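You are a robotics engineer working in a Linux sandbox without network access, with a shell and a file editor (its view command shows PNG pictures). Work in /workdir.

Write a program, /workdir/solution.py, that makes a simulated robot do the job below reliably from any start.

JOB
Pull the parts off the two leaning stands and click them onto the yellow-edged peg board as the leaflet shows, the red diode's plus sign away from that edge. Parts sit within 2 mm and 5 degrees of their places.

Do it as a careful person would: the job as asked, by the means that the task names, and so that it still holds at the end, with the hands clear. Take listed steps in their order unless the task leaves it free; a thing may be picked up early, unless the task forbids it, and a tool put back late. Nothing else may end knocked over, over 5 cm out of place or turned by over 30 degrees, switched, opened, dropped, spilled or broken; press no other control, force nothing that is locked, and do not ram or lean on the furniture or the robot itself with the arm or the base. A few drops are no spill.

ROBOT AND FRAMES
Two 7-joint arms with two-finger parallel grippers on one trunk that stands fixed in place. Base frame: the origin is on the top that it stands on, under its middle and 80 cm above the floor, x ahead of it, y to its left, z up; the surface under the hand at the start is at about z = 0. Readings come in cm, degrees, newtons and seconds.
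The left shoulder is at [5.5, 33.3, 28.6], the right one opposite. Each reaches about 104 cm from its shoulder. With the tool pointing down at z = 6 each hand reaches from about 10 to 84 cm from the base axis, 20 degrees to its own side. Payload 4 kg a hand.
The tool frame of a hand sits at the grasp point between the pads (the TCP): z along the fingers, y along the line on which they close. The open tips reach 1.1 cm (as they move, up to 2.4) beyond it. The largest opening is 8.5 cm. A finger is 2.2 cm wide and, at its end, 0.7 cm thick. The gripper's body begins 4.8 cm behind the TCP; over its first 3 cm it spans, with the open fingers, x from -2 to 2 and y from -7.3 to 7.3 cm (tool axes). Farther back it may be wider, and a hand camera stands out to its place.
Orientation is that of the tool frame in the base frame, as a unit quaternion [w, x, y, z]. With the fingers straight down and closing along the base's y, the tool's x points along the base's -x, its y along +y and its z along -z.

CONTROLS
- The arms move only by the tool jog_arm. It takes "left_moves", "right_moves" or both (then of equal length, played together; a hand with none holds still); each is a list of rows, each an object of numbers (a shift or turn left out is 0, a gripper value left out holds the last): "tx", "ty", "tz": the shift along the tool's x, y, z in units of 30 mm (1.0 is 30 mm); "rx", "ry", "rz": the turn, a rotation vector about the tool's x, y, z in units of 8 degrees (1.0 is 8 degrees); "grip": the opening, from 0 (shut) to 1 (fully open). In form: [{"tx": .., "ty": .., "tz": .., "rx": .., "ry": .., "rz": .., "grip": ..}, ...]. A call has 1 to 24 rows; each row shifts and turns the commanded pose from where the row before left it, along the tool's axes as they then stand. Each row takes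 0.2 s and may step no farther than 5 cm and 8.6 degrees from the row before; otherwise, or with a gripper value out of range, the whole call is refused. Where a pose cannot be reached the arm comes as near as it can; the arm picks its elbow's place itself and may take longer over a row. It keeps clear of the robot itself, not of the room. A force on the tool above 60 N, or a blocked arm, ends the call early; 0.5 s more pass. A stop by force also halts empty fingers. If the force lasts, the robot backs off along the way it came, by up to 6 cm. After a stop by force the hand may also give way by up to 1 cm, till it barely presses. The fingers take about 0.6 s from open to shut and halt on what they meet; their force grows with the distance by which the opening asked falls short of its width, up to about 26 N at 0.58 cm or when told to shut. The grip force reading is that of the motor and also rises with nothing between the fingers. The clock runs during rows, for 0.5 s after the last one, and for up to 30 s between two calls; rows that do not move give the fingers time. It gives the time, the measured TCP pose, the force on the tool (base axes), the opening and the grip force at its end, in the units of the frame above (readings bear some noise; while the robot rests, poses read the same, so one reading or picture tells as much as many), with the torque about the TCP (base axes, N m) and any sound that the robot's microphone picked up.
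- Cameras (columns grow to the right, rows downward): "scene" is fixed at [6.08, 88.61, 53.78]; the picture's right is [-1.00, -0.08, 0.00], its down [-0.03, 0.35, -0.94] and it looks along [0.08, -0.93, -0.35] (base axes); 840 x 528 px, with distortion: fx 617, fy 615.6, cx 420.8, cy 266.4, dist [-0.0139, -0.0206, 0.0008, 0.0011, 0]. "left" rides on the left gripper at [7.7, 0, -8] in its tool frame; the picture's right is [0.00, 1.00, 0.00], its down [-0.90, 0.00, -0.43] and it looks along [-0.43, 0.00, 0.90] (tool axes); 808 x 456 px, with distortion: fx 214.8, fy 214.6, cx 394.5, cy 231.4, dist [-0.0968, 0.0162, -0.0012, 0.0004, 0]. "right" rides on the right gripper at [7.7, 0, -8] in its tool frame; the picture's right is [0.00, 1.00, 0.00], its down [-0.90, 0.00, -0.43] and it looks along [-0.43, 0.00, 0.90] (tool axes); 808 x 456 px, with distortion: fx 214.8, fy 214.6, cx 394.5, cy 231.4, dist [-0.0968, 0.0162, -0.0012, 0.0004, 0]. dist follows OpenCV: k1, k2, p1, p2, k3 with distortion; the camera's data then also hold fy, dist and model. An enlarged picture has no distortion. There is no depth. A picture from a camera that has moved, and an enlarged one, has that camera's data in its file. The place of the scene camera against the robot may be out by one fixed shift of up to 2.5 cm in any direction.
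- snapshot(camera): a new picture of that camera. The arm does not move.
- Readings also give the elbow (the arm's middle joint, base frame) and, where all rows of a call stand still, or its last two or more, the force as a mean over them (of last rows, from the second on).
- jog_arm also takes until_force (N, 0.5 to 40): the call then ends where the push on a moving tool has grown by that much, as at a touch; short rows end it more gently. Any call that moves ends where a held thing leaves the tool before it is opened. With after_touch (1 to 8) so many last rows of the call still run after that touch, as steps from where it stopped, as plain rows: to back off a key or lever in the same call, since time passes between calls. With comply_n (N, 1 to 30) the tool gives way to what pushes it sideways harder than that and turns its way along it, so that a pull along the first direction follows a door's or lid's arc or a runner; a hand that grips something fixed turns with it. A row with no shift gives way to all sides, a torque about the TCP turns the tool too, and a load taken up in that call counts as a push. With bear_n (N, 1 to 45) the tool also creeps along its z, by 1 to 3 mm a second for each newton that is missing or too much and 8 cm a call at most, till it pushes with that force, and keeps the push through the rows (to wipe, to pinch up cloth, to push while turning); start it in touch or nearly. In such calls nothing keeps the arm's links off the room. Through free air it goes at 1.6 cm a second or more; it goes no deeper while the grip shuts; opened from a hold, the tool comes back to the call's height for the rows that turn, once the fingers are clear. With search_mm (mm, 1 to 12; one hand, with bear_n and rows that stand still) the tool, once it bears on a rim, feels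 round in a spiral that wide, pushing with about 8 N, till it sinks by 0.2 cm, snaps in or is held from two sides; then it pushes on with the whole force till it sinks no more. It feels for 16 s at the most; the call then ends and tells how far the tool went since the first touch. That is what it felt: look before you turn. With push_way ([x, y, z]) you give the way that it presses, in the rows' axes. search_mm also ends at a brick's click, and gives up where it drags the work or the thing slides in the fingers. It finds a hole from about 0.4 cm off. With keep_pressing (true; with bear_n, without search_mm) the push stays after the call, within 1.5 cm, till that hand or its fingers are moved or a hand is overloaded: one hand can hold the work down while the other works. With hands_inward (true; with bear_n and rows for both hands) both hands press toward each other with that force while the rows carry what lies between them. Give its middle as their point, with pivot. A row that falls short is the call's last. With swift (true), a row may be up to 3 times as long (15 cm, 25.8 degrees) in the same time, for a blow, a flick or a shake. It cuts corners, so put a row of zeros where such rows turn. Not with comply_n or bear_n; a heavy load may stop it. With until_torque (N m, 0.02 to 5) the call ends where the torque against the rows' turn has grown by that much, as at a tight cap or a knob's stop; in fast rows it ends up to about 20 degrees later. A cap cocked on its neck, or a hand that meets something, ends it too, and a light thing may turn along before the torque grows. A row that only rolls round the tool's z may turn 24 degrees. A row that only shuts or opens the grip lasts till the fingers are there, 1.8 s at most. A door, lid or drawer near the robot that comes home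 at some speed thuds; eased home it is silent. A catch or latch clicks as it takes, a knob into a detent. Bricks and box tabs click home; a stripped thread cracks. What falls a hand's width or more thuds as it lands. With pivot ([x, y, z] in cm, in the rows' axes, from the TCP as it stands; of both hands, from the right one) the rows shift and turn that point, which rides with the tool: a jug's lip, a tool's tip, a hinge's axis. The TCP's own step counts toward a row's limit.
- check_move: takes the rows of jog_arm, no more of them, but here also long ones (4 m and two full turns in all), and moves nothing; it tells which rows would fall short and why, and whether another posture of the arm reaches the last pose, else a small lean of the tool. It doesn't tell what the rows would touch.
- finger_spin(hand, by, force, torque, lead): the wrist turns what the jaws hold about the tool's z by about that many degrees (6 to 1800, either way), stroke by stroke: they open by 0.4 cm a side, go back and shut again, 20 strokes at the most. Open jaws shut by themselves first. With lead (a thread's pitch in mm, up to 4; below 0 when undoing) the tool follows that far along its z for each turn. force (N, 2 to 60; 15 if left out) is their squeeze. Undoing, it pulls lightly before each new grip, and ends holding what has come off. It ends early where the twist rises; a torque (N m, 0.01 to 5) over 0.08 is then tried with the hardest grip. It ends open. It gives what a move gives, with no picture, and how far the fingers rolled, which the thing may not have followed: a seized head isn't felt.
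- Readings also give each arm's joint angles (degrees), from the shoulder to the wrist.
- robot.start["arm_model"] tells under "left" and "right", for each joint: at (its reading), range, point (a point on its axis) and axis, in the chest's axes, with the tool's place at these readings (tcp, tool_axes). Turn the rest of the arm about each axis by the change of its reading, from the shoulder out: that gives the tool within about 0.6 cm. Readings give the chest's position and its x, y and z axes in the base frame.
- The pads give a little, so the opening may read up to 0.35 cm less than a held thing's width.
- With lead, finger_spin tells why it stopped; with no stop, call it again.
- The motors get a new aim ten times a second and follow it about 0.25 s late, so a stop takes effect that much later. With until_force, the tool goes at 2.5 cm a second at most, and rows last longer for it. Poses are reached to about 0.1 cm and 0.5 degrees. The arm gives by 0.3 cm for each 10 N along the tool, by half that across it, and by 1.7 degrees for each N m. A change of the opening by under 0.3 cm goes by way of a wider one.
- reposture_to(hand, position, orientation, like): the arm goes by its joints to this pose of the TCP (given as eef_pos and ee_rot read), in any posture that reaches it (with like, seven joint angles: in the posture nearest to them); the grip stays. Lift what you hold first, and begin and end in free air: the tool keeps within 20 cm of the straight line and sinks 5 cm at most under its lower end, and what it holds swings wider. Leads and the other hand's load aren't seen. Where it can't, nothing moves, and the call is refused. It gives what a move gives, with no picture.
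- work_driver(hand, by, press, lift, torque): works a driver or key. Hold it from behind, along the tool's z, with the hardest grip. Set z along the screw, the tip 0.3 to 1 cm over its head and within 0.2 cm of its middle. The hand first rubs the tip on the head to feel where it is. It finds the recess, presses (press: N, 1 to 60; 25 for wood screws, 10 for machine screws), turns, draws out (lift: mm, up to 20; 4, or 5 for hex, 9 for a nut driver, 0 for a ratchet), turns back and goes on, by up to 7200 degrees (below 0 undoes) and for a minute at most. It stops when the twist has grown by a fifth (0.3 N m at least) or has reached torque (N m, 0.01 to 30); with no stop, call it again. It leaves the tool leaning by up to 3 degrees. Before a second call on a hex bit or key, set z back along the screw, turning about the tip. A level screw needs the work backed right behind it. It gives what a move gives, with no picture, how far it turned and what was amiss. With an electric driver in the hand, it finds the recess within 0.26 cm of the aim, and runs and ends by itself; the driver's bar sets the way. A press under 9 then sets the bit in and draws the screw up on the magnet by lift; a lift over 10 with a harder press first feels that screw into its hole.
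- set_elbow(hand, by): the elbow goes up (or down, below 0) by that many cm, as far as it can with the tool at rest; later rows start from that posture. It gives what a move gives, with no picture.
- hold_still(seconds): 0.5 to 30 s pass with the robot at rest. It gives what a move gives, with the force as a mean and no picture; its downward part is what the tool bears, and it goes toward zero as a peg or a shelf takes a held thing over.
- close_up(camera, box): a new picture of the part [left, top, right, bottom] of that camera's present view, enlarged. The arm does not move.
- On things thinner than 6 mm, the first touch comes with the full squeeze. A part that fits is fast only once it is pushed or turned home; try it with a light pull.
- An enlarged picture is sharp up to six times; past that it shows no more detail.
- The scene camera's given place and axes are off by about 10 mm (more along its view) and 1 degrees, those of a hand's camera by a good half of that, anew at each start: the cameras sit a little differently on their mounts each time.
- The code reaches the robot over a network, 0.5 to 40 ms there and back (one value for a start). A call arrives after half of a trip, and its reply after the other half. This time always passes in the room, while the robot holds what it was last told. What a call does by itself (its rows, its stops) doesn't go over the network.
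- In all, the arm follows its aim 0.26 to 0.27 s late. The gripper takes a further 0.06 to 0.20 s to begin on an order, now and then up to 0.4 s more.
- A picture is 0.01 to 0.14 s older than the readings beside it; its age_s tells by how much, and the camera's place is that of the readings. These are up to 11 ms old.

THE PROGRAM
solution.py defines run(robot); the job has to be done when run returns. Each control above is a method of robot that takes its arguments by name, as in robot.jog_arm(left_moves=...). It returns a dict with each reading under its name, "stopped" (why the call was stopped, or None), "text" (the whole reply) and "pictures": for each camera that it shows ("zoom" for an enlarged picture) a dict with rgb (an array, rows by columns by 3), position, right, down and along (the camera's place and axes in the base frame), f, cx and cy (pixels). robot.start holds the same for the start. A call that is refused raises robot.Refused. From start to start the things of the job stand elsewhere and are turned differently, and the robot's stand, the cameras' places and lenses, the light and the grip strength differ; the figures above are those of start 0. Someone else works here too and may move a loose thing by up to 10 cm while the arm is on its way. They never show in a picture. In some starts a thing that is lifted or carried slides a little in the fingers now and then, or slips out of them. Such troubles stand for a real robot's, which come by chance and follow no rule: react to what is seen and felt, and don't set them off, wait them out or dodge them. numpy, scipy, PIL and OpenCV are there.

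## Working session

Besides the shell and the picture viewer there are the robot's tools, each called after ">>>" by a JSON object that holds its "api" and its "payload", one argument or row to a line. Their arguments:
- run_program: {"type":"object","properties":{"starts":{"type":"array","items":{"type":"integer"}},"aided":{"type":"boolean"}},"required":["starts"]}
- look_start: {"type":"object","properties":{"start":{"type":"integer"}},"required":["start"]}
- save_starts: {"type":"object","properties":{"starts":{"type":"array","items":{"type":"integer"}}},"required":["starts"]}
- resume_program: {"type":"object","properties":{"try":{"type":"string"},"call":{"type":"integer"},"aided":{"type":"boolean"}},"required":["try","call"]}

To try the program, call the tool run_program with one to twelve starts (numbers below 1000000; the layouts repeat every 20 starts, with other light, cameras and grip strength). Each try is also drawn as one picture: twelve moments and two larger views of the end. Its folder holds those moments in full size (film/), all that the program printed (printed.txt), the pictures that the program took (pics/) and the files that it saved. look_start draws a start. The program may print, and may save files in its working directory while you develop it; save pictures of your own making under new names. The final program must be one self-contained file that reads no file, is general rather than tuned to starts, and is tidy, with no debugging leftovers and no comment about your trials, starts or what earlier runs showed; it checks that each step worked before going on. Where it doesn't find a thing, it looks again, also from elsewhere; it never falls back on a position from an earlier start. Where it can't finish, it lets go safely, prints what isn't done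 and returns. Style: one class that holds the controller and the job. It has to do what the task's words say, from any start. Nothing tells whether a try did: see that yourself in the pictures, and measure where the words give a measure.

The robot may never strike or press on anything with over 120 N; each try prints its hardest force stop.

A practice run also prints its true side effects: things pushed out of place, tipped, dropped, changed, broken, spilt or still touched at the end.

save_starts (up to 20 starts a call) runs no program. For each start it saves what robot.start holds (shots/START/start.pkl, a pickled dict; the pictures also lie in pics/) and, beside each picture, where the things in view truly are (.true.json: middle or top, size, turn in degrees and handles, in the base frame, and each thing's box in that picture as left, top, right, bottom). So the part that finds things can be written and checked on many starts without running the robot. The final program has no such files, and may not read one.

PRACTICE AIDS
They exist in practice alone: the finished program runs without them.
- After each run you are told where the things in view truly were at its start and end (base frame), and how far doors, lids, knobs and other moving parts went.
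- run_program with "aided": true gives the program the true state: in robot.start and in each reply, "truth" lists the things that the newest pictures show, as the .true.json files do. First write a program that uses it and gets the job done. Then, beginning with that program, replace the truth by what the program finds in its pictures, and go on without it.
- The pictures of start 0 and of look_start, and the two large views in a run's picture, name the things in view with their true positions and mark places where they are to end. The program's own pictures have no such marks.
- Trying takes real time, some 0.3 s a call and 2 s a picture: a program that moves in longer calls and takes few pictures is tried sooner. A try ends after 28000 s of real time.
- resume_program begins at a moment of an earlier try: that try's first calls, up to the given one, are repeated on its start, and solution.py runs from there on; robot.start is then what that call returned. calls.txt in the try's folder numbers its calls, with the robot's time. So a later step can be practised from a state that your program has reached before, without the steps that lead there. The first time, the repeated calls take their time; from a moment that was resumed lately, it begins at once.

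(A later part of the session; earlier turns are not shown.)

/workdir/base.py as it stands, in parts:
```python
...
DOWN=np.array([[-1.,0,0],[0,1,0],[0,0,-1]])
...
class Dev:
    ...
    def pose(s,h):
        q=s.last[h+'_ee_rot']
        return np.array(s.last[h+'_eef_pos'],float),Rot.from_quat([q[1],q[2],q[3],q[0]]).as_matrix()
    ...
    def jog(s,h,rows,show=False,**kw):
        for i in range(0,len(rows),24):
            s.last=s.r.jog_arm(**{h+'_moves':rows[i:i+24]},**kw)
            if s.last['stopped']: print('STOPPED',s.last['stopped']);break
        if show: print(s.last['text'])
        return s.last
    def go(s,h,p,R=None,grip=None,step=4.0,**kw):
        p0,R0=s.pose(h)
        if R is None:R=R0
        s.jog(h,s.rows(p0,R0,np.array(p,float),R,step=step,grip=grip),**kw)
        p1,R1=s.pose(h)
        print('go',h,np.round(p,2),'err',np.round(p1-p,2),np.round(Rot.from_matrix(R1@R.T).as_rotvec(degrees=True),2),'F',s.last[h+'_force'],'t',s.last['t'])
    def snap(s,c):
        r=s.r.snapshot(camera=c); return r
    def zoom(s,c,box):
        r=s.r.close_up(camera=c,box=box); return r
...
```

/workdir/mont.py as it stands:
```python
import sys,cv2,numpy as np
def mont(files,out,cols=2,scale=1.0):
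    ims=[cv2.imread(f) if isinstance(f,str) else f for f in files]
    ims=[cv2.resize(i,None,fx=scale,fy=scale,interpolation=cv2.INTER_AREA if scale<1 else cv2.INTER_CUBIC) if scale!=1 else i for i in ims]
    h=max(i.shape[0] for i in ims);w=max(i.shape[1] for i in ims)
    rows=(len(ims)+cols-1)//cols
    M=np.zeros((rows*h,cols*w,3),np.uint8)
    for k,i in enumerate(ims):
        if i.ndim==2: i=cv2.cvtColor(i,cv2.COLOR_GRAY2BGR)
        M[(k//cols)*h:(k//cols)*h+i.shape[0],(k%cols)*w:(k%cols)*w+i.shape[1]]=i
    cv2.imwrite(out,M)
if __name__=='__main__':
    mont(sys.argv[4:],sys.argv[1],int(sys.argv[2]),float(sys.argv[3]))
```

View /workdir/v/a.png

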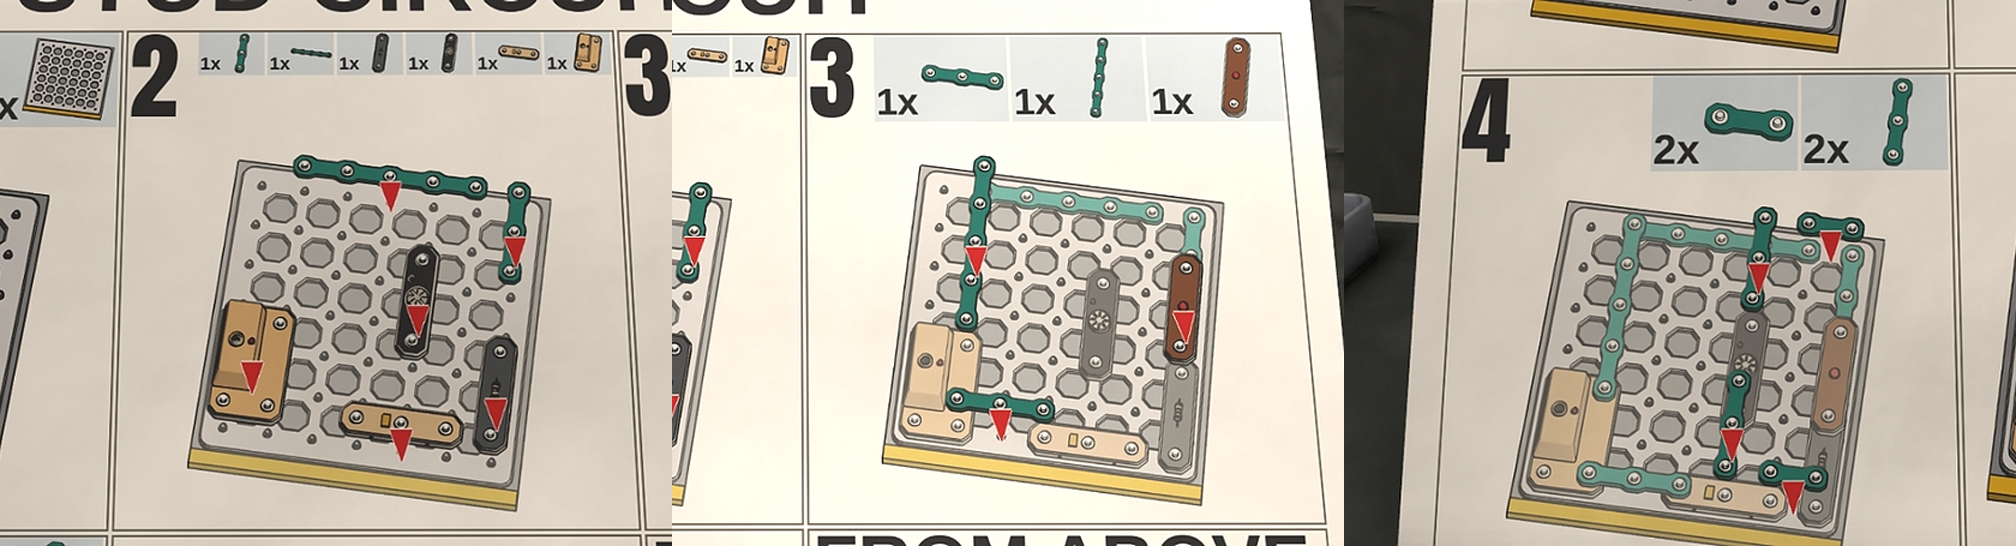

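View /workdir/v/b.png

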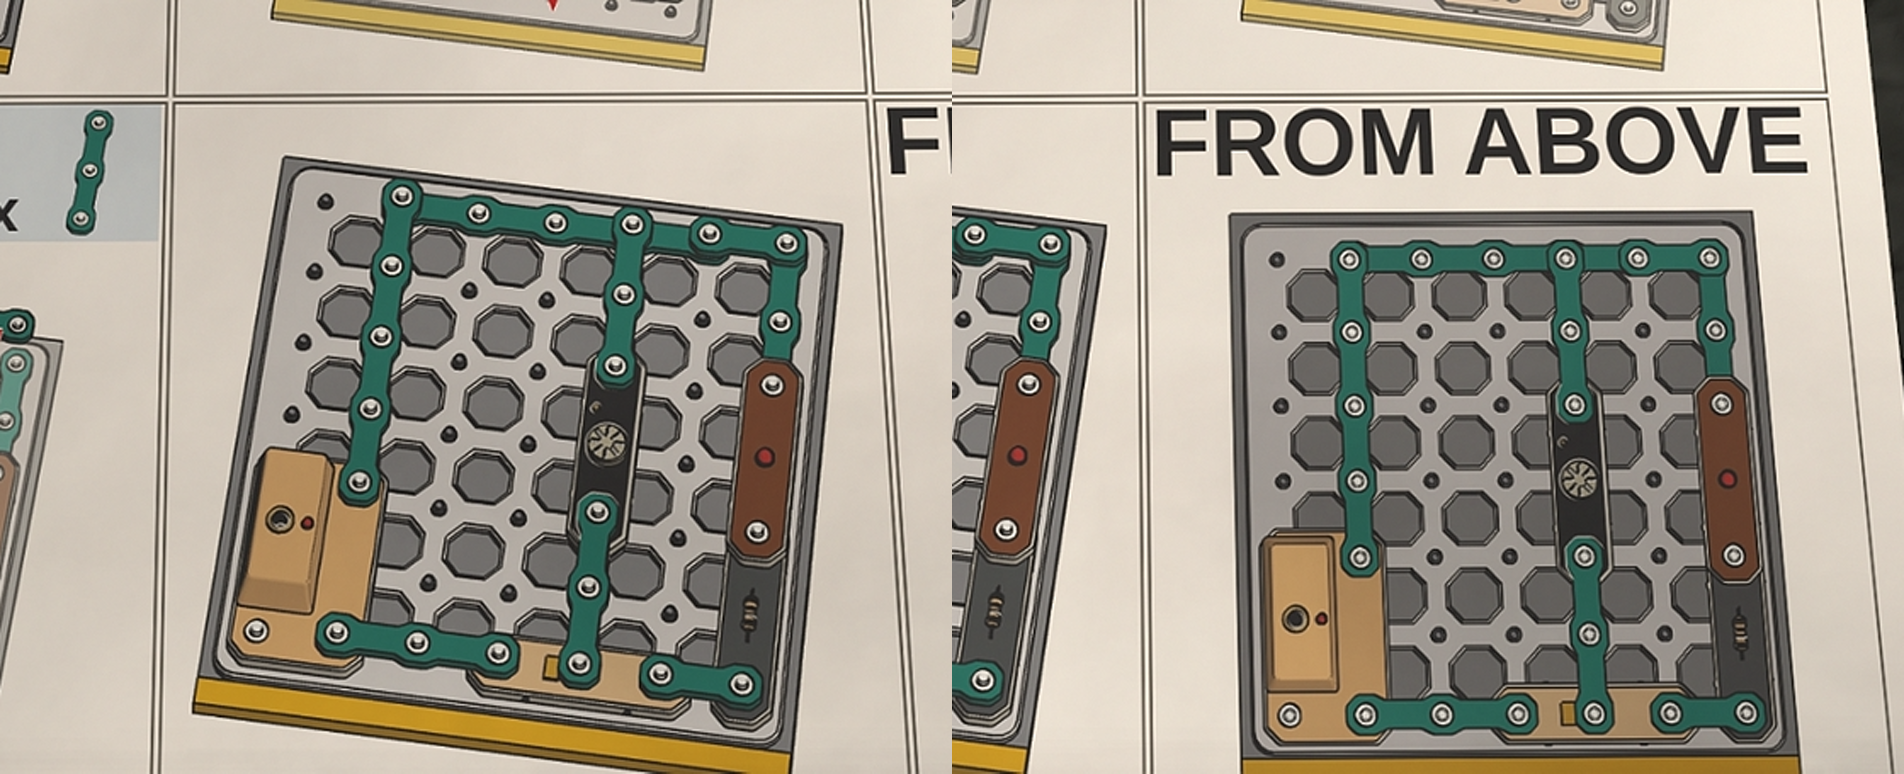

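```bash
cd /workdir; cat base.py > solution.py; cat >> solution.py <<'E'
def run(robot):
    d=Dev(robot)
    h='right'
    def P(tag): 
        p,R=d.pose(h); print(tag,p,np.round(Rot.from_matrix(R@DOWN.T).as_rotvec(degrees=True),2),d.last[h+'_force'],d.last[h+'_opening'],d.last[h+'_grasp_force'],d.last['t'],d.last['stopped'])
    d.go('left',[40,45,38],DOWN)
    d.go('right',[22,6,30],DOWN)
    d.go('right',[17,6,10],DOWN)
    for i in range(3): d.jog(h,[{}]); P('zero')
    d.last=robot.hold_still(seconds=2); P('hold')
    for i in range(6): d.jog(h,[{'ty':0.01}]); P('y+.03')
    for i in range(6): d.jog(h,[{'ty':-0.01}]); P('y-.03')
    for i in range(3): d.jog(h,[{'tx':0.1}]); P('x-.3')
    for i in range(3): d.jog(h,[{'tx':-0.1}]); P('x+.3')
    for i in range(3): d.jog(h,[{'rz':0.05}]); P('rz.4')
    for i in range(3): d.jog(h,[{'rz':-0.05}]); P('rz-.4')
    for g in (0,0.16,0.25,0.4,0.55,0.7,1):
        d.go(h,[17,6,3.2],DOWN,grip=g); P('above')
        d.jog(h,[{'tz':0.04}]*24,until_force=3); P('touch %.2f'%g)
        if g==0: print(d.last['text'])
        d.jog(h,[{}]*3); P('still')
    d.go(h,[17,6,12],DOWN,grip=0.16)
    d.snap(h); d.zoom(h,[320,130,470,330])
E
```

```text
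(no output)
```

>>> {"api": "run_program", "payload": {
  "starts": [12]
}}

```text
start 12: the program ran to its end; ended at 67 s after 55 calls; force stops 0; side effects: none; picture: runs/004_start12/film.png
truly, at the start (base frame, cm): yellow-edged peg board middle [35.8, 9.4, 0.8], turned -92.0 degrees; supply block middle [16.3, 33.3, 5.4], turned -89.0 degrees; fuse card middle [16.9, 23.5, 4.8], turned 1.0 degrees; sounder card middle [27.7, 34.9, 13.5], turned 1.0 degrees; resistor card middle [27.8, 29.3, 13.5], turned 1.0 degrees; long link middle [23.5, -10.4, 6.5], turned 8.0 degrees; medium link middle [32.3, -9.1, 13.4], turned 8.0 degrees; diode card middle [27.9, 23.7, 13.5], turned 1.0 degrees; long link middle [24.3, -15.9, 6.5], turned 8.0 degrees; medium link middle [33.1, -14.7, 13.4], turned 8.0 degrees; medium link middle [22.9, -21.8, 4.8], turned 8.0 degrees; medium link middle [33.8, -20.2, 13.4], turned 8.0 degrees; short link middle [22.4, 26.4, 9.1], turned 1.0 degrees; short link middle [28.4, -21.0, 9.1], turned 8.0 degrees; leaflet middle [61.1, 5.3, 13.3], turned -83.0 degrees; link stand middle [28.0, -15.4, 7.8], turned -82.0 degrees
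truly, at the end (base frame, cm): yellow-edged peg board middle [35.8, 9.4, 0.8], turned -92.0 degrees; supply block middle [16.3, 33.3, 5.4], turned -89.0 degrees; fuse card middle [16.9, 23.5, 4.8], turned 1.0 degrees; sounder card middle [27.7, 34.9, 13.5], turned 1.0 degrees; resistor card middle [27.8, 29.3, 13.5], turned 1.0 degrees; long link middle [23.5, -10.4, 6.5], turned 8.0 degrees; medium link middle [32.3, -9.1, 13.4], turned 8.0 degrees; diode card middle [27.9, 23.7, 13.5], turned 1.0 degrees; long link middle [24.3, -15.9, 6.5], turned 8.0 degrees; medium link middle [33.1, -14.7, 13.4], turned 8.0 degrees; medium link middle [22.9, -21.8, 4.8], turned 8.0 degrees; medium link middle [33.8, -20.2, 13.4], turned 8.0 degrees; short link middle [22.4, 26.4, 9.1], turned 1.0 degrees; short link middle [28.4, -21.0, 9.1], turned 8.0 degrees; link stand middle [28.0, -15.4, 7.8], turned -82.0 degrees; module stand middle [22.7, 29.2, 7.8], turned -89.0 degrees
mmanded pose now lies on the row's line, as far along as the tool got
touch 0.40 [16.84  6.01  2.32] [0.   0.   0.34] [-0.2, 0.6, 0.2] 3.39 0.0 47.8 stopped in row 10 (right hand): the force on the tool changed by as much as was asked; the commanded pose now lies on the row's line, as far along as the tool got
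still [16.86  5.99  2.32] [0.   0.   0.34] [0.8, 1.0, -0.1] 3.39 0.0 48.9 None
go right [17.   6.   3.2] err [ 0.06 -0.06  0.03] [ 0.    0.   -0.23] F [-0.7, 0.0, -0.8] t 50.2
above [17.06  5.94  3.23] [ 0.    0.   -0.23] [-0.7, 0.0, -0.8] 4.65 0.1 50.2 None
STOPPED stopped in row 11 (right hand): the force on the tool changed by as much as was asked; the commanded pose now lies on the row's line, as far along as the tool got
touch 0.55 [17.01  5.94  2.14] [ 0.    0.   -0.23] [0.0, 0.0, -0.2] 4.65 0.1 52.9 stopped in row 11 (right hand): the force on the tool changed by as much as was asked; the commanded pose now lies on the row's line, as far along as the tool got
still [17.02  5.95  2.14] [ 0.    0.   -0.23] [0.5, -0.2, 0.6] 4.65 0.0 54.1 None
go right [17.   6.   3.2] err [-0.14 -0.01  0.14] [ 0.    0.   -0.23] F [0.5, -0.1, 1.0] t 55.3
above [16.86  5.99  3.34] [ 0.    0.   -0.23] [0.5, -0.1, 1.0] 6.01 0.1 55.3 None
STOPPED stopped in row 13 (right hand): the force on the tool changed by as much as was asked; the commanded pose now lies on the row's line, as far along as the tool got
touch 0.70 [17.03  5.96  1.89] [ 0.    0.   -0.23] [-0.3, -1.2, 0.0] 6.01 0.1 58.4 stopped in row 13 (right hand): the force on the tool changed by as much as was asked; the commanded pose now lies on the row's line, as far along as the tool got
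still [17.03  5.98  1.89] [ 0.    0.   -0.23] [0.8, -0.5, 0.0] 6.01 0.0 59.6 None
go right [17.   6.   3.2] err [ 0.02  0.02 -0.1 ] [0.   0.   0.34] F [-0.6, 0.0, 0.5] t 60.3
above [17.02  6.02  3.1 ] [0.   0.   0.34] [-0.6, 0.0, 0.5] 8.49 0.0 60.3 None
STOPPED stopped in row 19 (right hand): the force on the tool changed by as much as was asked; the commanded pose now lies on the row's line, as far along as the tool got
touch 1.00 [17.01  6.03  1.11] [0.   0.   0.34] [-0.9, 1.1, 0.6] 8.49 0.1 64.6 stopped in row 19 (right hand): the force on the tool changed by as much as was asked; the commanded pose now lies on the row's line, as far along as the tool got
still [17.02  6.02  1.11] [0.   0.   0.34] [0.2, 0.6, 0.5] 8.49 0.0 65.8 None
go right [17  6 12] err [-0.15 -0.14 -0.22] [ 0.23 -0.23 -0.11] F [0.2, -0.2, -0.1] t 66.9
```

```bash
cd /workdir; cut -c1-130 runs/004_start12/printed.txt | grep -v -e STOPPED -e ^left; python3 -c "
import cv2,glob
from mont import mont
f=sorted(glob.glob('runs/004_start12/pics/*.png'))[-2:];print(f)
mont([cv2.imread(x)[::-1,::-1] for x in f],'v/a.png',2)"
```

```text
go left [40 45 38] err [-0.3   0.04  0.08] [-0.11 -0.11 -0.11] F [0.8, -0.3, 0.1] t 1.6
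go right [22  6 30] err [ 0.11  0.02 -0.23] [0. 0. 0.] F [-0.3, -0.1, 0.1] t 4.3
go right [17  6 10] err [ 0.04 -0.19  0.28] [-0.11  0.    0.  ] F [-0.5, -0.8, 0.3] t 6.1
zero [17.11  5.81 10.22] [0. 0. 0.] [-0.8, -0.4, -0.1] 8.52 0.1 7.6 None
zero [17.11  5.81 10.23] [0. 0. 0.] [-0.9, 0.0, -0.5] 8.52 0.0 8.3 None
zero [17.11  5.82 10.23] [0. 0. 0.] [-0.2, 0.0, -0.2] 8.52 0.0 9.1 None
hold [17.11  5.82 10.23] [0. 0. 0.] [0.7, 0.1, 1.1] 8.52 0.1 11.6 None
y+.03 [17.09  5.97 10.26] [0. 0. 0.] [0.5, 0.2, 0.5] 8.52 0.0 12.4 None
y+.03 [16.96  6.08 10.26] [0. 0. 0.] [-0.3, 0.0, 0.0] 8.52 0.2 13.1 None
y+.03 [16.96  6.07 10.25] [0. 0. 0.] [0.6, -0.6, 0.0] 8.52 0.1 13.9 None
y+.03 [16.99  6.17 10.12] [0. 0. 0.] [-0.2, 0.2, 2.1] 8.52 0.0 14.6 None
y+.03 [16.99  6.16 10.12] [0. 0. 0.] [-0.5, -0.9, -0.1] 8.52 0.0 15.4 None
y+.03 [16.99  6.16 10.12] [0. 0. 0.] [-0.4, 0.7, -0.5] 8.52 0.1 16.1 None
y-.03 [16.99  6.16 10.12] [0. 0. 0.] [0.8, -0.2, 0.8] 8.52 0.1 16.9 None
y-.03 [16.86  6.17 10.14] [0. 0. 0.] [-0.7, 0.1, 0.1] 8.52 0.0 17.6 None
y-.03 [16.88  6.06 10.26] [0. 0. 0.] [0.6, -0.3, 0.4] 8.52 0.2 18.4 None
y-.03 [16.88  6.07 10.25] [0. 0. 0.] [1.0, -1.0, -0.5] 8.52 0.0 19.1 None
y-.03 [16.88  6.07 10.25] [0. 0. 0.] [0.0, 0.2, -0.4] 8.52 0.1 19.9 None
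y-.03 [16.88  6.07 10.25] [0. 0. 0.] [-0.1, 0.1, 0.6] 8.52 0.0 20.6 None
x-.3 [16.57  6.05 10.33] [0. 0. 0.] [1.0, -0.6, 0.4] 8.52 0.0 21.4 None
x-.3 [16.25  6.04 10.35] [0. 0. 0.] [-0.8, 0.5, 0.6] 8.52 0.1 22.1 None
x-.3 [15.98  6.04 10.32] [0. 0. 0.] [0.2, 1.1, -0.3] 8.52 0.0 22.9 None
x+.3 [16.32  6.05 10.2 ] [0. 0. 0.] [-0.7, 0.0, 1.1] 8.52 0.0 23.6 None
x+.3 [16.61  5.94 10.22] [0. 0. 0.] [-0.1, 0.1, 0.5] 8.52 0.0 24.4 None
x+.3 [16.93  6.06 10.2 ] [0. 0. 0.] [0.1, 0.0, 0.2] 8.52 0.0 25.1 None
rz.4 [16.91  6.06 10.18] [ 0.    0.   -0.46] [0.2, -0.5, -0.1] 8.52 0.1 25.9 None
rz.4 [16.96  6.1  10.24] [ 0.    0.   -0.46] [-0.2, 0.4, -0.9] 8.52 0.0 26.6 None
rz.4 [16.93  5.99 10.23] [ 0.    0.   -1.03] [-0.1, -0.5, -0.7] 8.52 0.1 27.4 None
rz-.4 [16.96  6.   10.25] [ 0.    0.   -1.03] [-0.9, -0.7, 0.1] 8.52 0.0 28.1 None
rz-.4 [16.96  6.   10.25] [ 0.    0.   -0.46] [0.4, -0.5, -0.5] 8.52 0.1 28.9 None
rz-.4 [16.94  5.98 10.22] [0. 0. 0.] [0.8, 0.0, 0.6] 8.52 0.3 29.6 None
go right [17.   6.   3.2] err [ 0.08 -0.01  0.08] [ 0.   -0.23  0.  ] F [-0.6, 0.1, -0.4] t 31.1
above [17.08  5.99  3.28] [ 0.   -0.23  0.  ] [-0.6, 0.1, -0.4] 0.0 21.8 31.1 None
touch 0.00 [17.01  6.1   2.4 ] [ 0.   -0.23 -0.11] [0.4, 0.1, 0.4] 0.0 21.4 33.4 stopped in row 9 (right hand): the force on the t
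t: 33.4
right_eef_pos: [17.01, 6.1, 2.4]
right_ee_rot: [0.002, 0.001, 1.0, 0.0]
right_force: [0.4, 0.1, 0.4]
right_wrist_torque: [-0.04, -0.01, -0.03]
right_opening: 0.0
right_grasp_force: 21.4
right_joint angles: [62.4, 40.4, -17.0, 113.8, 23.5, 29.0, 83.7]
right_elbow: [19.11, -9.1, 60.76]
right joints allow a turn about the tool's z of: [260.0, -130.0]
chest position: [-0.01, 0.01, 28.58]
chest axes: [[1.0, 0.0, 0.0], [0.0, 1.0, 0.0], [0.0, 0.0, 1.0]]
head pan, tilt: [1.5, 63.4]
stopped in row 9 (right hand): the force on the tool changed by as much as was asked; the commanded pose now lies on the row's lin
still [17.03  6.09  2.4 ] [ 0.   -0.23 -0.11] [-0.1, 0.3, 1.3] 0.0 22.2 34.6 None
go right [17.   6.   3.2] err [ 0.01 -0.06 -0.01] [ 0.    0.34 -0.11] F [-0.3, 0.6, -0.1] t 35.9
above [17.01  5.94  3.19] [ 0.    0.34 -0.11] [-0.3, 0.6, -0.1] 1.38 0.0 35.9 None
touch 0.16 [16.93  5.89  2.44] [ 0.    0.34 -0.11] [0.0, 0.5, -0.7] 1.38 0.0 38.2 stopped in row 9 (right hand): the force on the 
still [16.94  5.89  2.44] [ 0.    0.34 -0.11] [-0.6, -0.5, -0.1] 1.38 0.1 39.3 None
go right [17.   6.   3.2] err [-0.09  0.   -0.13] [-0.11 -0.23  0.  ] F [-0.5, 0.7, 0.2] t 40.6
above [16.91  6.    3.07] [-0.11 -0.23  0.  ] [-0.5, 0.7, 0.2] 2.1 0.0 40.6 None
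touch 0.25 [17.15  6.04  2.43] [-0.11 -0.23  0.  ] [0.3, -0.4, 0.4] 2.1 0.0 42.9 stopped in row 9 (right hand): the force on the t
still [17.15  6.06  2.43] [-0.11 -0.23  0.  ] [0.2, 0.2, 0.6] 2.1 0.0 44.1 None
go right [17.   6.   3.2] err [-0.05 -0.05  0.05] [0.   0.   0.34] F [-0.4, 1.4, -0.3] t 45.3
above [16.95  5.95  3.25] [0.   0.   0.34] [-0.4, 1.4, -0.3] 3.39 0.1 45.3 None
touch 0.40 [16.84  6.01  2.32] [0.   0.   0.34] [-0.2, 0.6, 0.2] 3.39 0.0 47.8 stopped in row 10 (right hand): the force on the to
still [16.86  5.99  2.32] [0.   0.   0.34] [0.8, 1.0, -0.1] 3.39 0.0 48.9 None
go right [17.   6.   3.2] err [ 0.06 -0.06  0.03] [ 0.    0.   -0.23] F [-0.7, 0.0, -0.8] t 50.2
above [17.06  5.94  3.23] [ 0.    0.   -0.23] [-0.7, 0.0, -0.8] 4.65 0.1 50.2 None
touch 0.55 [17.01  5.94  2.14] [ 0.    0.   -0.23] [0.0, 0.0, -0.2] 4.65 0.1 52.9 stopped in row 11 (right hand): the force on the
still [17.02  5.95  2.14] [ 0.    0.   -0.23] [0.5, -0.2, 0.6] 4.65 0.0 54.1 None
go right [17.   6.   3.2] err [-0.14 -0.01  0.14] [ 0.    0.   -0.23] F [0.5, -0.1, 1.0] t 55.3
above [16.86  5.99  3.34] [ 0.    0.   -0.23] [0.5, -0.1, 1.0] 6.01 0.1 55.3 None
touch 0.70 [17.03  5.96  1.89] [ 0.    0.   -0.23] [-0.3, -1.2, 0.0] 6.01 0.1 58.4 stopped in row 13 (right hand): the force on th
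still [17.03  5.98  1.89] [ 0.    0.   -0.23] [0.8, -0.5, 0.0] 6.01 0.0 59.6 None
go right [17.   6.   3.2] err [ 0.02  0.02 -0.1 ] [0.   0.   0.34] F [-0.6, 0.0, 0.5] t 60.3
above [17.02  6.02  3.1 ] [0.   0.   0.34] [-0.6, 0.0, 0.5] 8.49 0.0 60.3 None
touch 1.00 [17.01  6.03  1.11] [0.   0.   0.34] [-0.9, 1.1, 0.6] 8.49 0.1 64.6 stopped in row 19 (right hand): the force on the to
still [17.02  6.02  1.11] [0.   0.   0.34] [0.2, 0.6, 0.5] 8.49 0.0 65.8 None
go right [17  6 12] err [-0.15 -0.14 -0.22] [ 0.23 -0.23 -0.11] F [0.2, -0.2, -0.1] t 66.9
['runs/004_start12/pics/065_right.png', 'runs/004_start12/pics/066_zoom.png']
```

View /workdir/v/a.png

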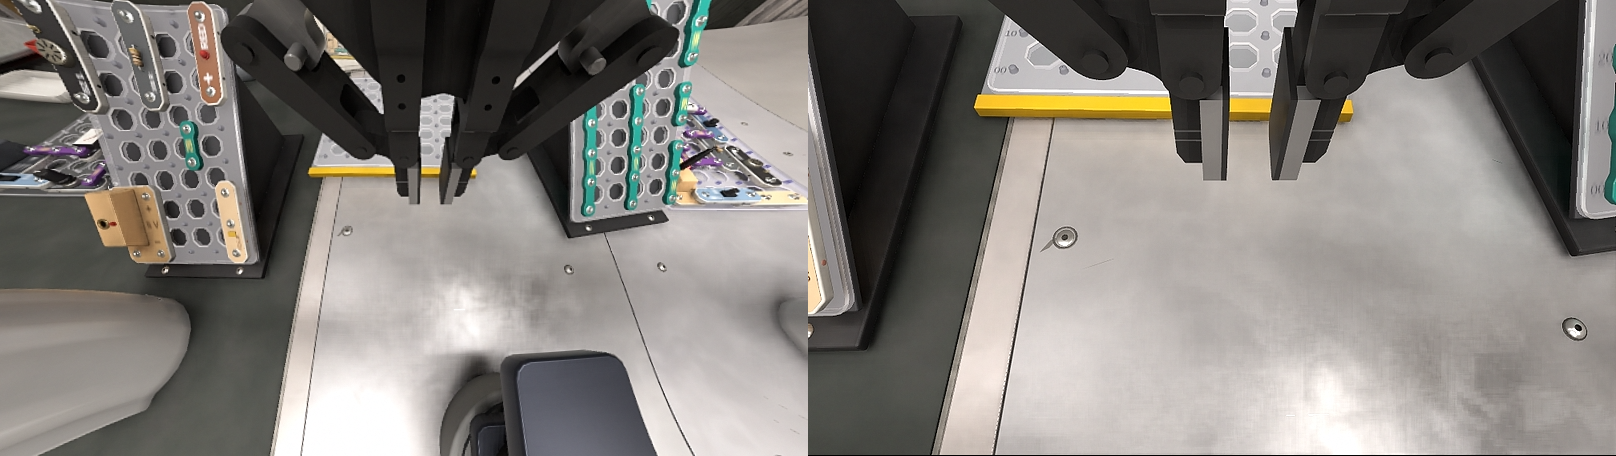

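```bash
cd /workdir; cat > base.py <<'E'
import numpy as np, cv2, time, pickle
from scipy.spatial.transform import Rotation as Rot
np.set_printoptions(precision=2,suppress=True,linewidth=200)
DOWN=np.array([[-1.,0,0],[0,1,0],[0,0,-1]])
def rz(d): return Rot.from_euler('z',d,degrees=True).as_matrix()
def ry(d): return Rot.from_euler('y',d,degrees=True).as_matrix()
def rx(d): return Rot.from_euler('x',d,degrees=True).as_matrix()
def project(pic,P):
    P=np.atleast_2d(np.array(P,float))-pic['position']
    x=P@pic['right']/(P@pic['along']);y=P@pic['down']/(P@pic['along'])
    if 'dist' in pic:
        k1,k2,p1,p2,k3=pic['dist'];r2=x*x+y*y;g=1+k1*r2+k2*r2*r2+k3*r2**3
        x,y=x*g+2*p1*x*y+p2*(r2+2*x*x),y*g+p1*(r2+2*y*y)+2*p2*x*y
    return np.c_[pic['f']*x+pic['cx'],pic.get('fy',pic['f'])*y+pic['cy']]
CAMR=np.array([[0,1,0],[-0.9031,0,-0.4295],[-0.4295,0,0.9031]]).T
class Dev:
    def __init__(s,robot):
        s.r=robot; s.last=robot.start; s.n=0; s.log=[]
        if 'left_eef_pos' not in s.last: s.last=robot.hold_still(seconds=0.5)
        s.cmd={h:s.pose(h) for h in('left','right')}
    def pose(s,h):
        q=s.last[h+'_ee_rot']
        return np.array(s.last[h+'_eef_pos'],float),Rot.from_quat([q[1],q[2],q[3],q[0]]).as_matrix()
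    def rows(s,p0,R0,p1,R1,step=4.0,turn=8.0,grip=None):
        rv=Rot.from_matrix(R0.T@R1).as_rotvec(degrees=True)
        n=max(1,int(np.ceil(max(np.linalg.norm(p1-p0)/step,np.linalg.norm(rv)/turn))))
        out=[];R=R0;dR=Rot.from_rotvec(rv/n,degrees=True).as_matrix()
        for i in range(n):
            t=R.T@(p1-p0)/n/3
            row=dict(tx=t[0],ty=t[1],tz=t[2],rx=rv[0]/n/8,ry=rv[1]/n/8,rz=rv[2]/n/8)
            if grip is not None: row['grip']=grip
            out.append({k:float(v) for k,v in row.items()});R=R@dR
        return out
    def jog(s,h,rows,show=False,tag='',**kw):
        for i in range(0,len(rows),24):
            s.last=s.r.jog_arm(**{h+'_moves':rows[i:i+24]},**kw)
            p,R=s.cmd[h]
            for r in rows[i:i+24]:
                p=p+R@np.array([r.get(k,0) for k in('tx','ty','tz')])*3
                R=R@Rot.from_rotvec(np.array([r.get(k,0) for k in('rx','ry','rz')])*8,degrees=True).as_matrix()
            s.cmd[h]=(p,R)
            if s.last['stopped'] or 'bear_n' in kw:
                s.cmd[h]=s.pose(h);break
        if show: print(s.last['text'])
        if tag: s.P(h,tag)
        return s.last
    def P(s,h,tag):
        p,R=s.pose(h);L=s.last
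        extra=[l for l in L['text'].split('\n') if not l.startswith(('left','right','chest','head','t:'))]
        print(tag,'p',p,'Ft',R.T@np.array(L[h+'_force']),'Tt',R.T@np.array(L[h+'_wrist_torque']),'op',L[h+'_opening'],L[h+'_grasp_force'],'t',L['t'],[e[:110] for e in extra])
    def go(s,h,p,R=None,grip=None,step=4.0,fine=0,**kw):
        p0,R0=s.cmd[h];p=np.array(p,float)
        if R is None:R=R0
        s.jog(h,s.rows(p0,R0,p,R,step=step,grip=grip),**kw)
        for k in range(fine):
            p1,R1=s.pose(h)
            if np.linalg.norm((R.T@(p1-p))[:2])<0.05: break
            p0,R0=s.cmd[h]
            s.jog(h,s.rows(p0,R0,p0+(p-p1)*.7,R0))
        p1,R1=s.pose(h)
        print('go',h,np.round(p,2),'err',R.T@(p1-p),Rot.from_matrix(R.T@R1).as_rotvec(degrees=True),'F',s.last[h+'_force'],'t',s.last['t'],s.last['stopped'] or '')
    def cam(s,h):
        p,R=s.pose(h);C=R@CAMR;q=s.r.start['pictures'].get(h) if 'pictures' in s.r.start else None
        return dict(position=p+R@np.array([7.7,0,-8]),right=C[:,0],down=C[:,1],along=C[:,2],f=214.8,fy=214.6,cx=394.5,cy=231.4,dist=[-0.0968,0.0162,-0.0012,0.0004,0])
    def keep(s,tag,h,pic):
        s.log.append(dict(tag=tag,h=h,pic=pic,pose=s.pose(h),opening=s.last[h+'_opening']))
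    def snap(s,c,tag=''):
        r=s.r.snapshot(camera=c); s.keep(tag,c,r['pictures'][c]); return r
    def zoom(s,c,box,tag=''):
        r=s.r.close_up(camera=c,box=box); s.keep(tag,c,r['pictures']['zoom']); return r
    def zoomat(s,h,pts,tag=''):
        px=project(s.cam(h),pts)
        box=[int(max(0,px[:,0].min())),int(max(0,px[:,1].min())),int(min(808,px[:,0].max())),int(min(456,px[:,1].max()))]
        return s.zoom(h,box,tag)
    def save(s,name='log.pkl'):
        pickle.dump(s.log,open(name,'wb'))
    def things(s,name):
        return [t for t in s.truth if t['name']==name]
def cube(c,r): return [np.array(c)+np.array([a,b,z])*r for a in(-1,1) for b in(-1,1) for z in (-.3,.3)]
E
cat base.py > solution.py; cat >> solution.py <<'E'
def run(robot):
    d=Dev(robot)
    h='right'
    d.go('left',[40,50,38],DOWN)
    B=np.array([35.8,9.0,1.0])
    for yaw,tilt in ((0,0),(90,0),(-90,0),(0,25),(45,-15),(-45,10)):
        R=rz(yaw)@ry(tilt)@DOWN
        p=B+R@np.array([-3,0,-19])
        d.go(h,p+[0,0,8],R);d.go(h,p,R)
        d.zoomat(h,cube(B,11),'board')
    d.go(h,[33,5,30],DOWN)
    S=rz(8.3)@ry(-38); R=S@DOWN; n=S[:,2]
    c=np.array([32.3,-9.15,13.4])
    d.go(h,c+n*14,R,grip=.3)
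    d.zoomat(h,cube([28,-15.4,9],10),'stand')
    d.go(h,c+n*4,R,fine=3)
    d.zoomat(h,cube(c,4.5),'pre')
    d.go(h,c+n*2.1,R,fine=3,step=1)
    d.zoomat(h,cube(c,4.5),'at')
    d.jog(h,[{'grip':0}],tag='grip')
    d.jog(h,[{}]*3,tag='still')
    d.zoomat(h,cube(c,4.5),'gripped')
    for i in range(10): d.jog(h,[{'tz':-0.05},{},{}],tag='pull')
    d.go(h,c+n*8,R)
    d.zoom(h,[320,140,470,290],'inhand')
    d.go(h,[30,0,26],rz(-2)@DOWN)
    Rb=rz(-2);T=np.array([35.8,9.4,0])+Rb@np.array([0.35+2*2.8,-3*2.8,0])
    R=Rb@DOWN
    d.go(h,T+[0,0,20],R)
    d.go(h,T+[0,0,5],R,fine=3)
    d.zoom(h,[320,120,470,290],'over')
    d.save()
E
```

```text
(no output)
```

>>> {"api": "run_program", "payload": {
  "starts": [12]
}}

```text
start 12: the program ran to its end; ended at 56 s after 50 calls; force stops 0; side effects: pc tail is still touched; picture: runs/005_start12/film.png
truly, at the start (base frame, cm): yellow-edged peg board middle [35.8, 9.4, 0.8], turned -92.0 degrees; supply block middle [16.3, 33.3, 5.4], turned -89.0 degrees; fuse card middle [16.9, 23.5, 4.8], turned 1.0 degrees; sounder card middle [27.7, 34.9, 13.5], turned 1.0 degrees; resistor card middle [27.8, 29.3, 13.5], turned 1.0 degrees; long link middle [23.5, -10.4, 6.5], turned 8.0 degrees; medium link middle [32.3, -9.1, 13.4], turned 8.0 degrees; diode card middle [27.9, 23.7, 13.5], turned 1.0 degrees; long link middle [24.3, -15.9, 6.5], turned 8.0 degrees; medium link middle [33.1, -14.7, 13.4], turned 8.0 degrees; medium link middle [22.9, -21.8, 4.8], turned 8.0 degrees; medium link middle [33.8, -20.2, 13.4], turned 8.0 degrees; short link middle [22.4, 26.4, 9.1], turned 1.0 degrees; short link middle [28.4, -21.0, 9.1], turned 8.0 degrees; leaflet middle [61.1, 5.3, 13.3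], turned -83.0 degrees; link stand middle [28.0, -15.4, 7.8], turned -82.0 degrees
truly, at the end (base frame, cm): yellow-edged peg board middle [35.8, 9.4, 0.8], turned -92.0 degrees; supply block middle [16.3, 33.3, 5.4], turned -89.0 degrees; fuse card middle [16.9, 23.5, 4.8], turned 1.0 degrees; sounder card middle [27.7, 34.9, 13.5], turned 1.0 degrees; resistor card middle [27.8, 29.3, 13.5], turned 1.0 degrees; long link middle [23.5, -10.4, 6.5], turned 8.0 degrees; medium link middle [41.4, 0.7, 2.8], turned -2.0 degrees; diode card middle [27.9, 23.7, 13.5], turned 1.0 degrees; long link middle [24.3, -15.9, 6.5], turned 8.0 degrees; medium link middle [33.1, -14.7, 13.4], turned 8.0 degrees; medium link middle [22.9, -21.8, 4.8], turned 8.0 degrees; medium link middle [33.8, -20.2, 13.4], turned 8.0 degrees; short link middle [22.4, 26.4, 9.1], turned 1.0 degrees; short link middle [28.4, -21.0, 9.1], turned 8.0 degrees; leaflet middle [61.1, 5.3, 13.3], turned -83.0 degrees; link stand middle [28.0, -15.4, 7.8], turned -82.0 degrees
truly, parts that move: fan turns from 0 (shut) to 360 (open) degrees: -0 at the start, -0 to -0 on the way, -0 at the end
  24.95] err [-0.02 -0.03 -0.16] [-0.25 -0.04  0.06] F [0.5, -0.4, 0.0] t 18.5 
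go right [46.55  9.   16.95] err [-0.26  0.07 -0.11] [-0.27 -0.04  0.17] F [-0.6, -0.1, 0.5] t 19.4 
go right [34.37  7.57 28.13] err [ 0.3  -0.02 -0.01] [ 0.33 -0.18  0.11] F [-0.6, -0.3, -0.5] t 21.6 
go right [34.37  7.57 20.13] err [0.31 0.05 0.02] [ 0.18 -0.11  0.13] F [0.9, 0.0, 0.7] t 22.6 
go right [40.22  4.58 27.19] err [-0.05  0.01 -0.12] [ 0.1  -0.12  0.21] F [0.2, 0.6, 0.2] t 25.6 
go right [40.22  4.58 19.19] err [ 0.14 -0.18 -0.02] [ 0.04 -0.33 -0.05] F [-0.7, -0.1, 0.4] t 26.5 
go right [33.  5. 30.] err [ 0.19  0.2  -0.24] [-0.23 -0.23  0.  ] F [0.4, 0.0, 0.0] t 28.3 
go right [ 23.77 -10.39  24.43] err [0.13 0.09 0.05] [ 0.03 -0.4   0.15] F [-0.6, 0.6, -0.1] t 30.1 
go right [29.86 -9.51 16.55] err [-0.05 -0.01  0.01] [ 0.13 -0.29  0.12] F [-0.2, 0.3, 0.2] t 32.5 
go right [31.02 -9.34 15.05] err [-0.   -0.05 -0.02] [ 0.13 -0.29  0.12] F [-0.8, 0.5, -0.4] t 35.7 
grip p [31.01 -9.39 15.07] Ft [-0.02 -0.19  0.91] Tt [-0.03 -0.   -0.02] op 1.4 29.6 t 36.9 []
still p [31.01 -9.39 15.07] Ft [ 0.52  0.51 -0.53] Tt [-0.   -0.    0.03] op 1.4 29.9 t 38.0 []
pull p [31.   -9.38 15.18] Ft [ 0.91 -0.34  0.43] Tt [-0.02  0.01 -0.01] op 1.4 29.7 t 39.2 []
pull p [30.92 -9.28 15.24] Ft [-0.66 -0.37  1.03] Tt [ 0.   -0.03 -0.  ] op 1.4 29.2 t 40.4 []
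pull p [30.83 -9.29 15.48] Ft [-0.12  0.88  0.22] Tt [-0.03  0.02 -0.04] op 1.4 29.7 t 41.5 []
pull p [30.71 -9.4  15.57] Ft [-0.26  0.04  0.33] Tt [-0.01 -0.04  0.01] op 1.4 29.3 t 42.6 []
pull p [30.62 -9.4  15.68] Ft [ 0.82  0.34 -0.52] Tt [0.01 0.01 0.02] op 1.4 30.4 t 43.8 []
pull p [30.53 -9.49 15.69] Ft [-0.    0.33 -0.25] Tt [ 0.01 -0.02  0.01] op 1.4 29.9 t 45.0 []
pull p [30.45 -9.52 15.8 ] Ft [0.05 0.1  0.09] Tt [ 0.    0.02 -0.03] op 1.4 30.2 t 46.1 []
pull p [30.44 -9.49 15.9 ] Ft [ 0.06  0.71 -1.07] Tt [-0.02 -0.04 -0.01] op 1.4 29.6 t 47.2 []
pull p [30.34 -9.5  15.99] Ft [-0.2   0.04  0.41] Tt [ 0.01  0.   -0.01] op 1.4 29.9 t 48.4 []
pull p [30.15 -9.51 16.18] Ft [-0.41 -0.25  0.07] Tt [-0.   -0.02  0.04] op 1.4 29.5 t 49.5 []
go right [27.43 -9.86 19.7 ] err [-0.09  0.02 -0.18] [ 0.02 -0.29  0.16] F [-0.5, 0.0, 0.2] t 50.5 
go right [30.  0. 26.] err [ 0.17 -0.09  0.  ] [-0.12 -0.23 -0.05] F [-0.2, 0.5, 0.2] t 52.2 
go right [41.45  0.8  20.  ] err [ 0.01 -0.36  0.04] [0.   0.   0.18] F [-0.6, -0.3, -0.3] t 53.6 
go right [41.45  0.8   5.  ] err [ 0.   -0.04 -0.06] [0.   0.   0.06] F [-1.1, 0.2, -0.4] t 55.7
```

```bash
cd /workdir; ls runs/005_start12 runs/005_start12/pics; python3 -c "
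import cv2,glob
from mont import mont
f=sorted(glob.glob('runs/005_start12/pics/*zoom.png'));print(f)
mont([cv2.imread(x)[::-1,::-1] for x in f[6:]],'v/a.png',2)
mont([cv2.imread(x)[::-1,::-1] for x in f[:6]],'v/b.png',2)"
```

```text
runs/005_start12:
calls.txt
film
film.png
log.pkl
pics
printed.txt
solution.py

runs/005_start12/pics:
000_left.json
000_left.png
000_right.json
000_right.png
000_scene.json
000_scene.png
004_zoom.json
004_zoom.png
008_zoom.json
008_zoom.png
012_zoom.json
012_zoom.png
016_zoom.json
016_zoom.png
019_zoom.json
019_zoom.png
023_zoom.json
023_zoom.png
026_zoom.json
026_zoom.png
030_zoom.json
030_zoom.png
035_zoom.json
035_zoom.png
039_zoom.json
039_zoom.png
053_zoom.json
053_zoom.png
059_zoom.json
059_zoom.png
['runs/005_start12/pics/004_zoom.png', 'runs/005_start12/pics/008_zoom.png', 'runs/005_start12/pics/012_zoom.png', 'runs/005_start12/pics/016_zoom.png', 'runs/005_start12/pics/019_zoom.png', 'runs/005_start12/pics/023_zoom.png', 'runs/005_start12/pics/026_zoom.png', 'runs/005_start12/pics/030_zoom.png', 'runs/005_start12/pics/035_zoom.png', 'runs/005_start12/pics/039_zoom.png', 'runs/005_start12/pics/053_zoom.png', 'runs/005_start12/pics/059_zoom.png']
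```

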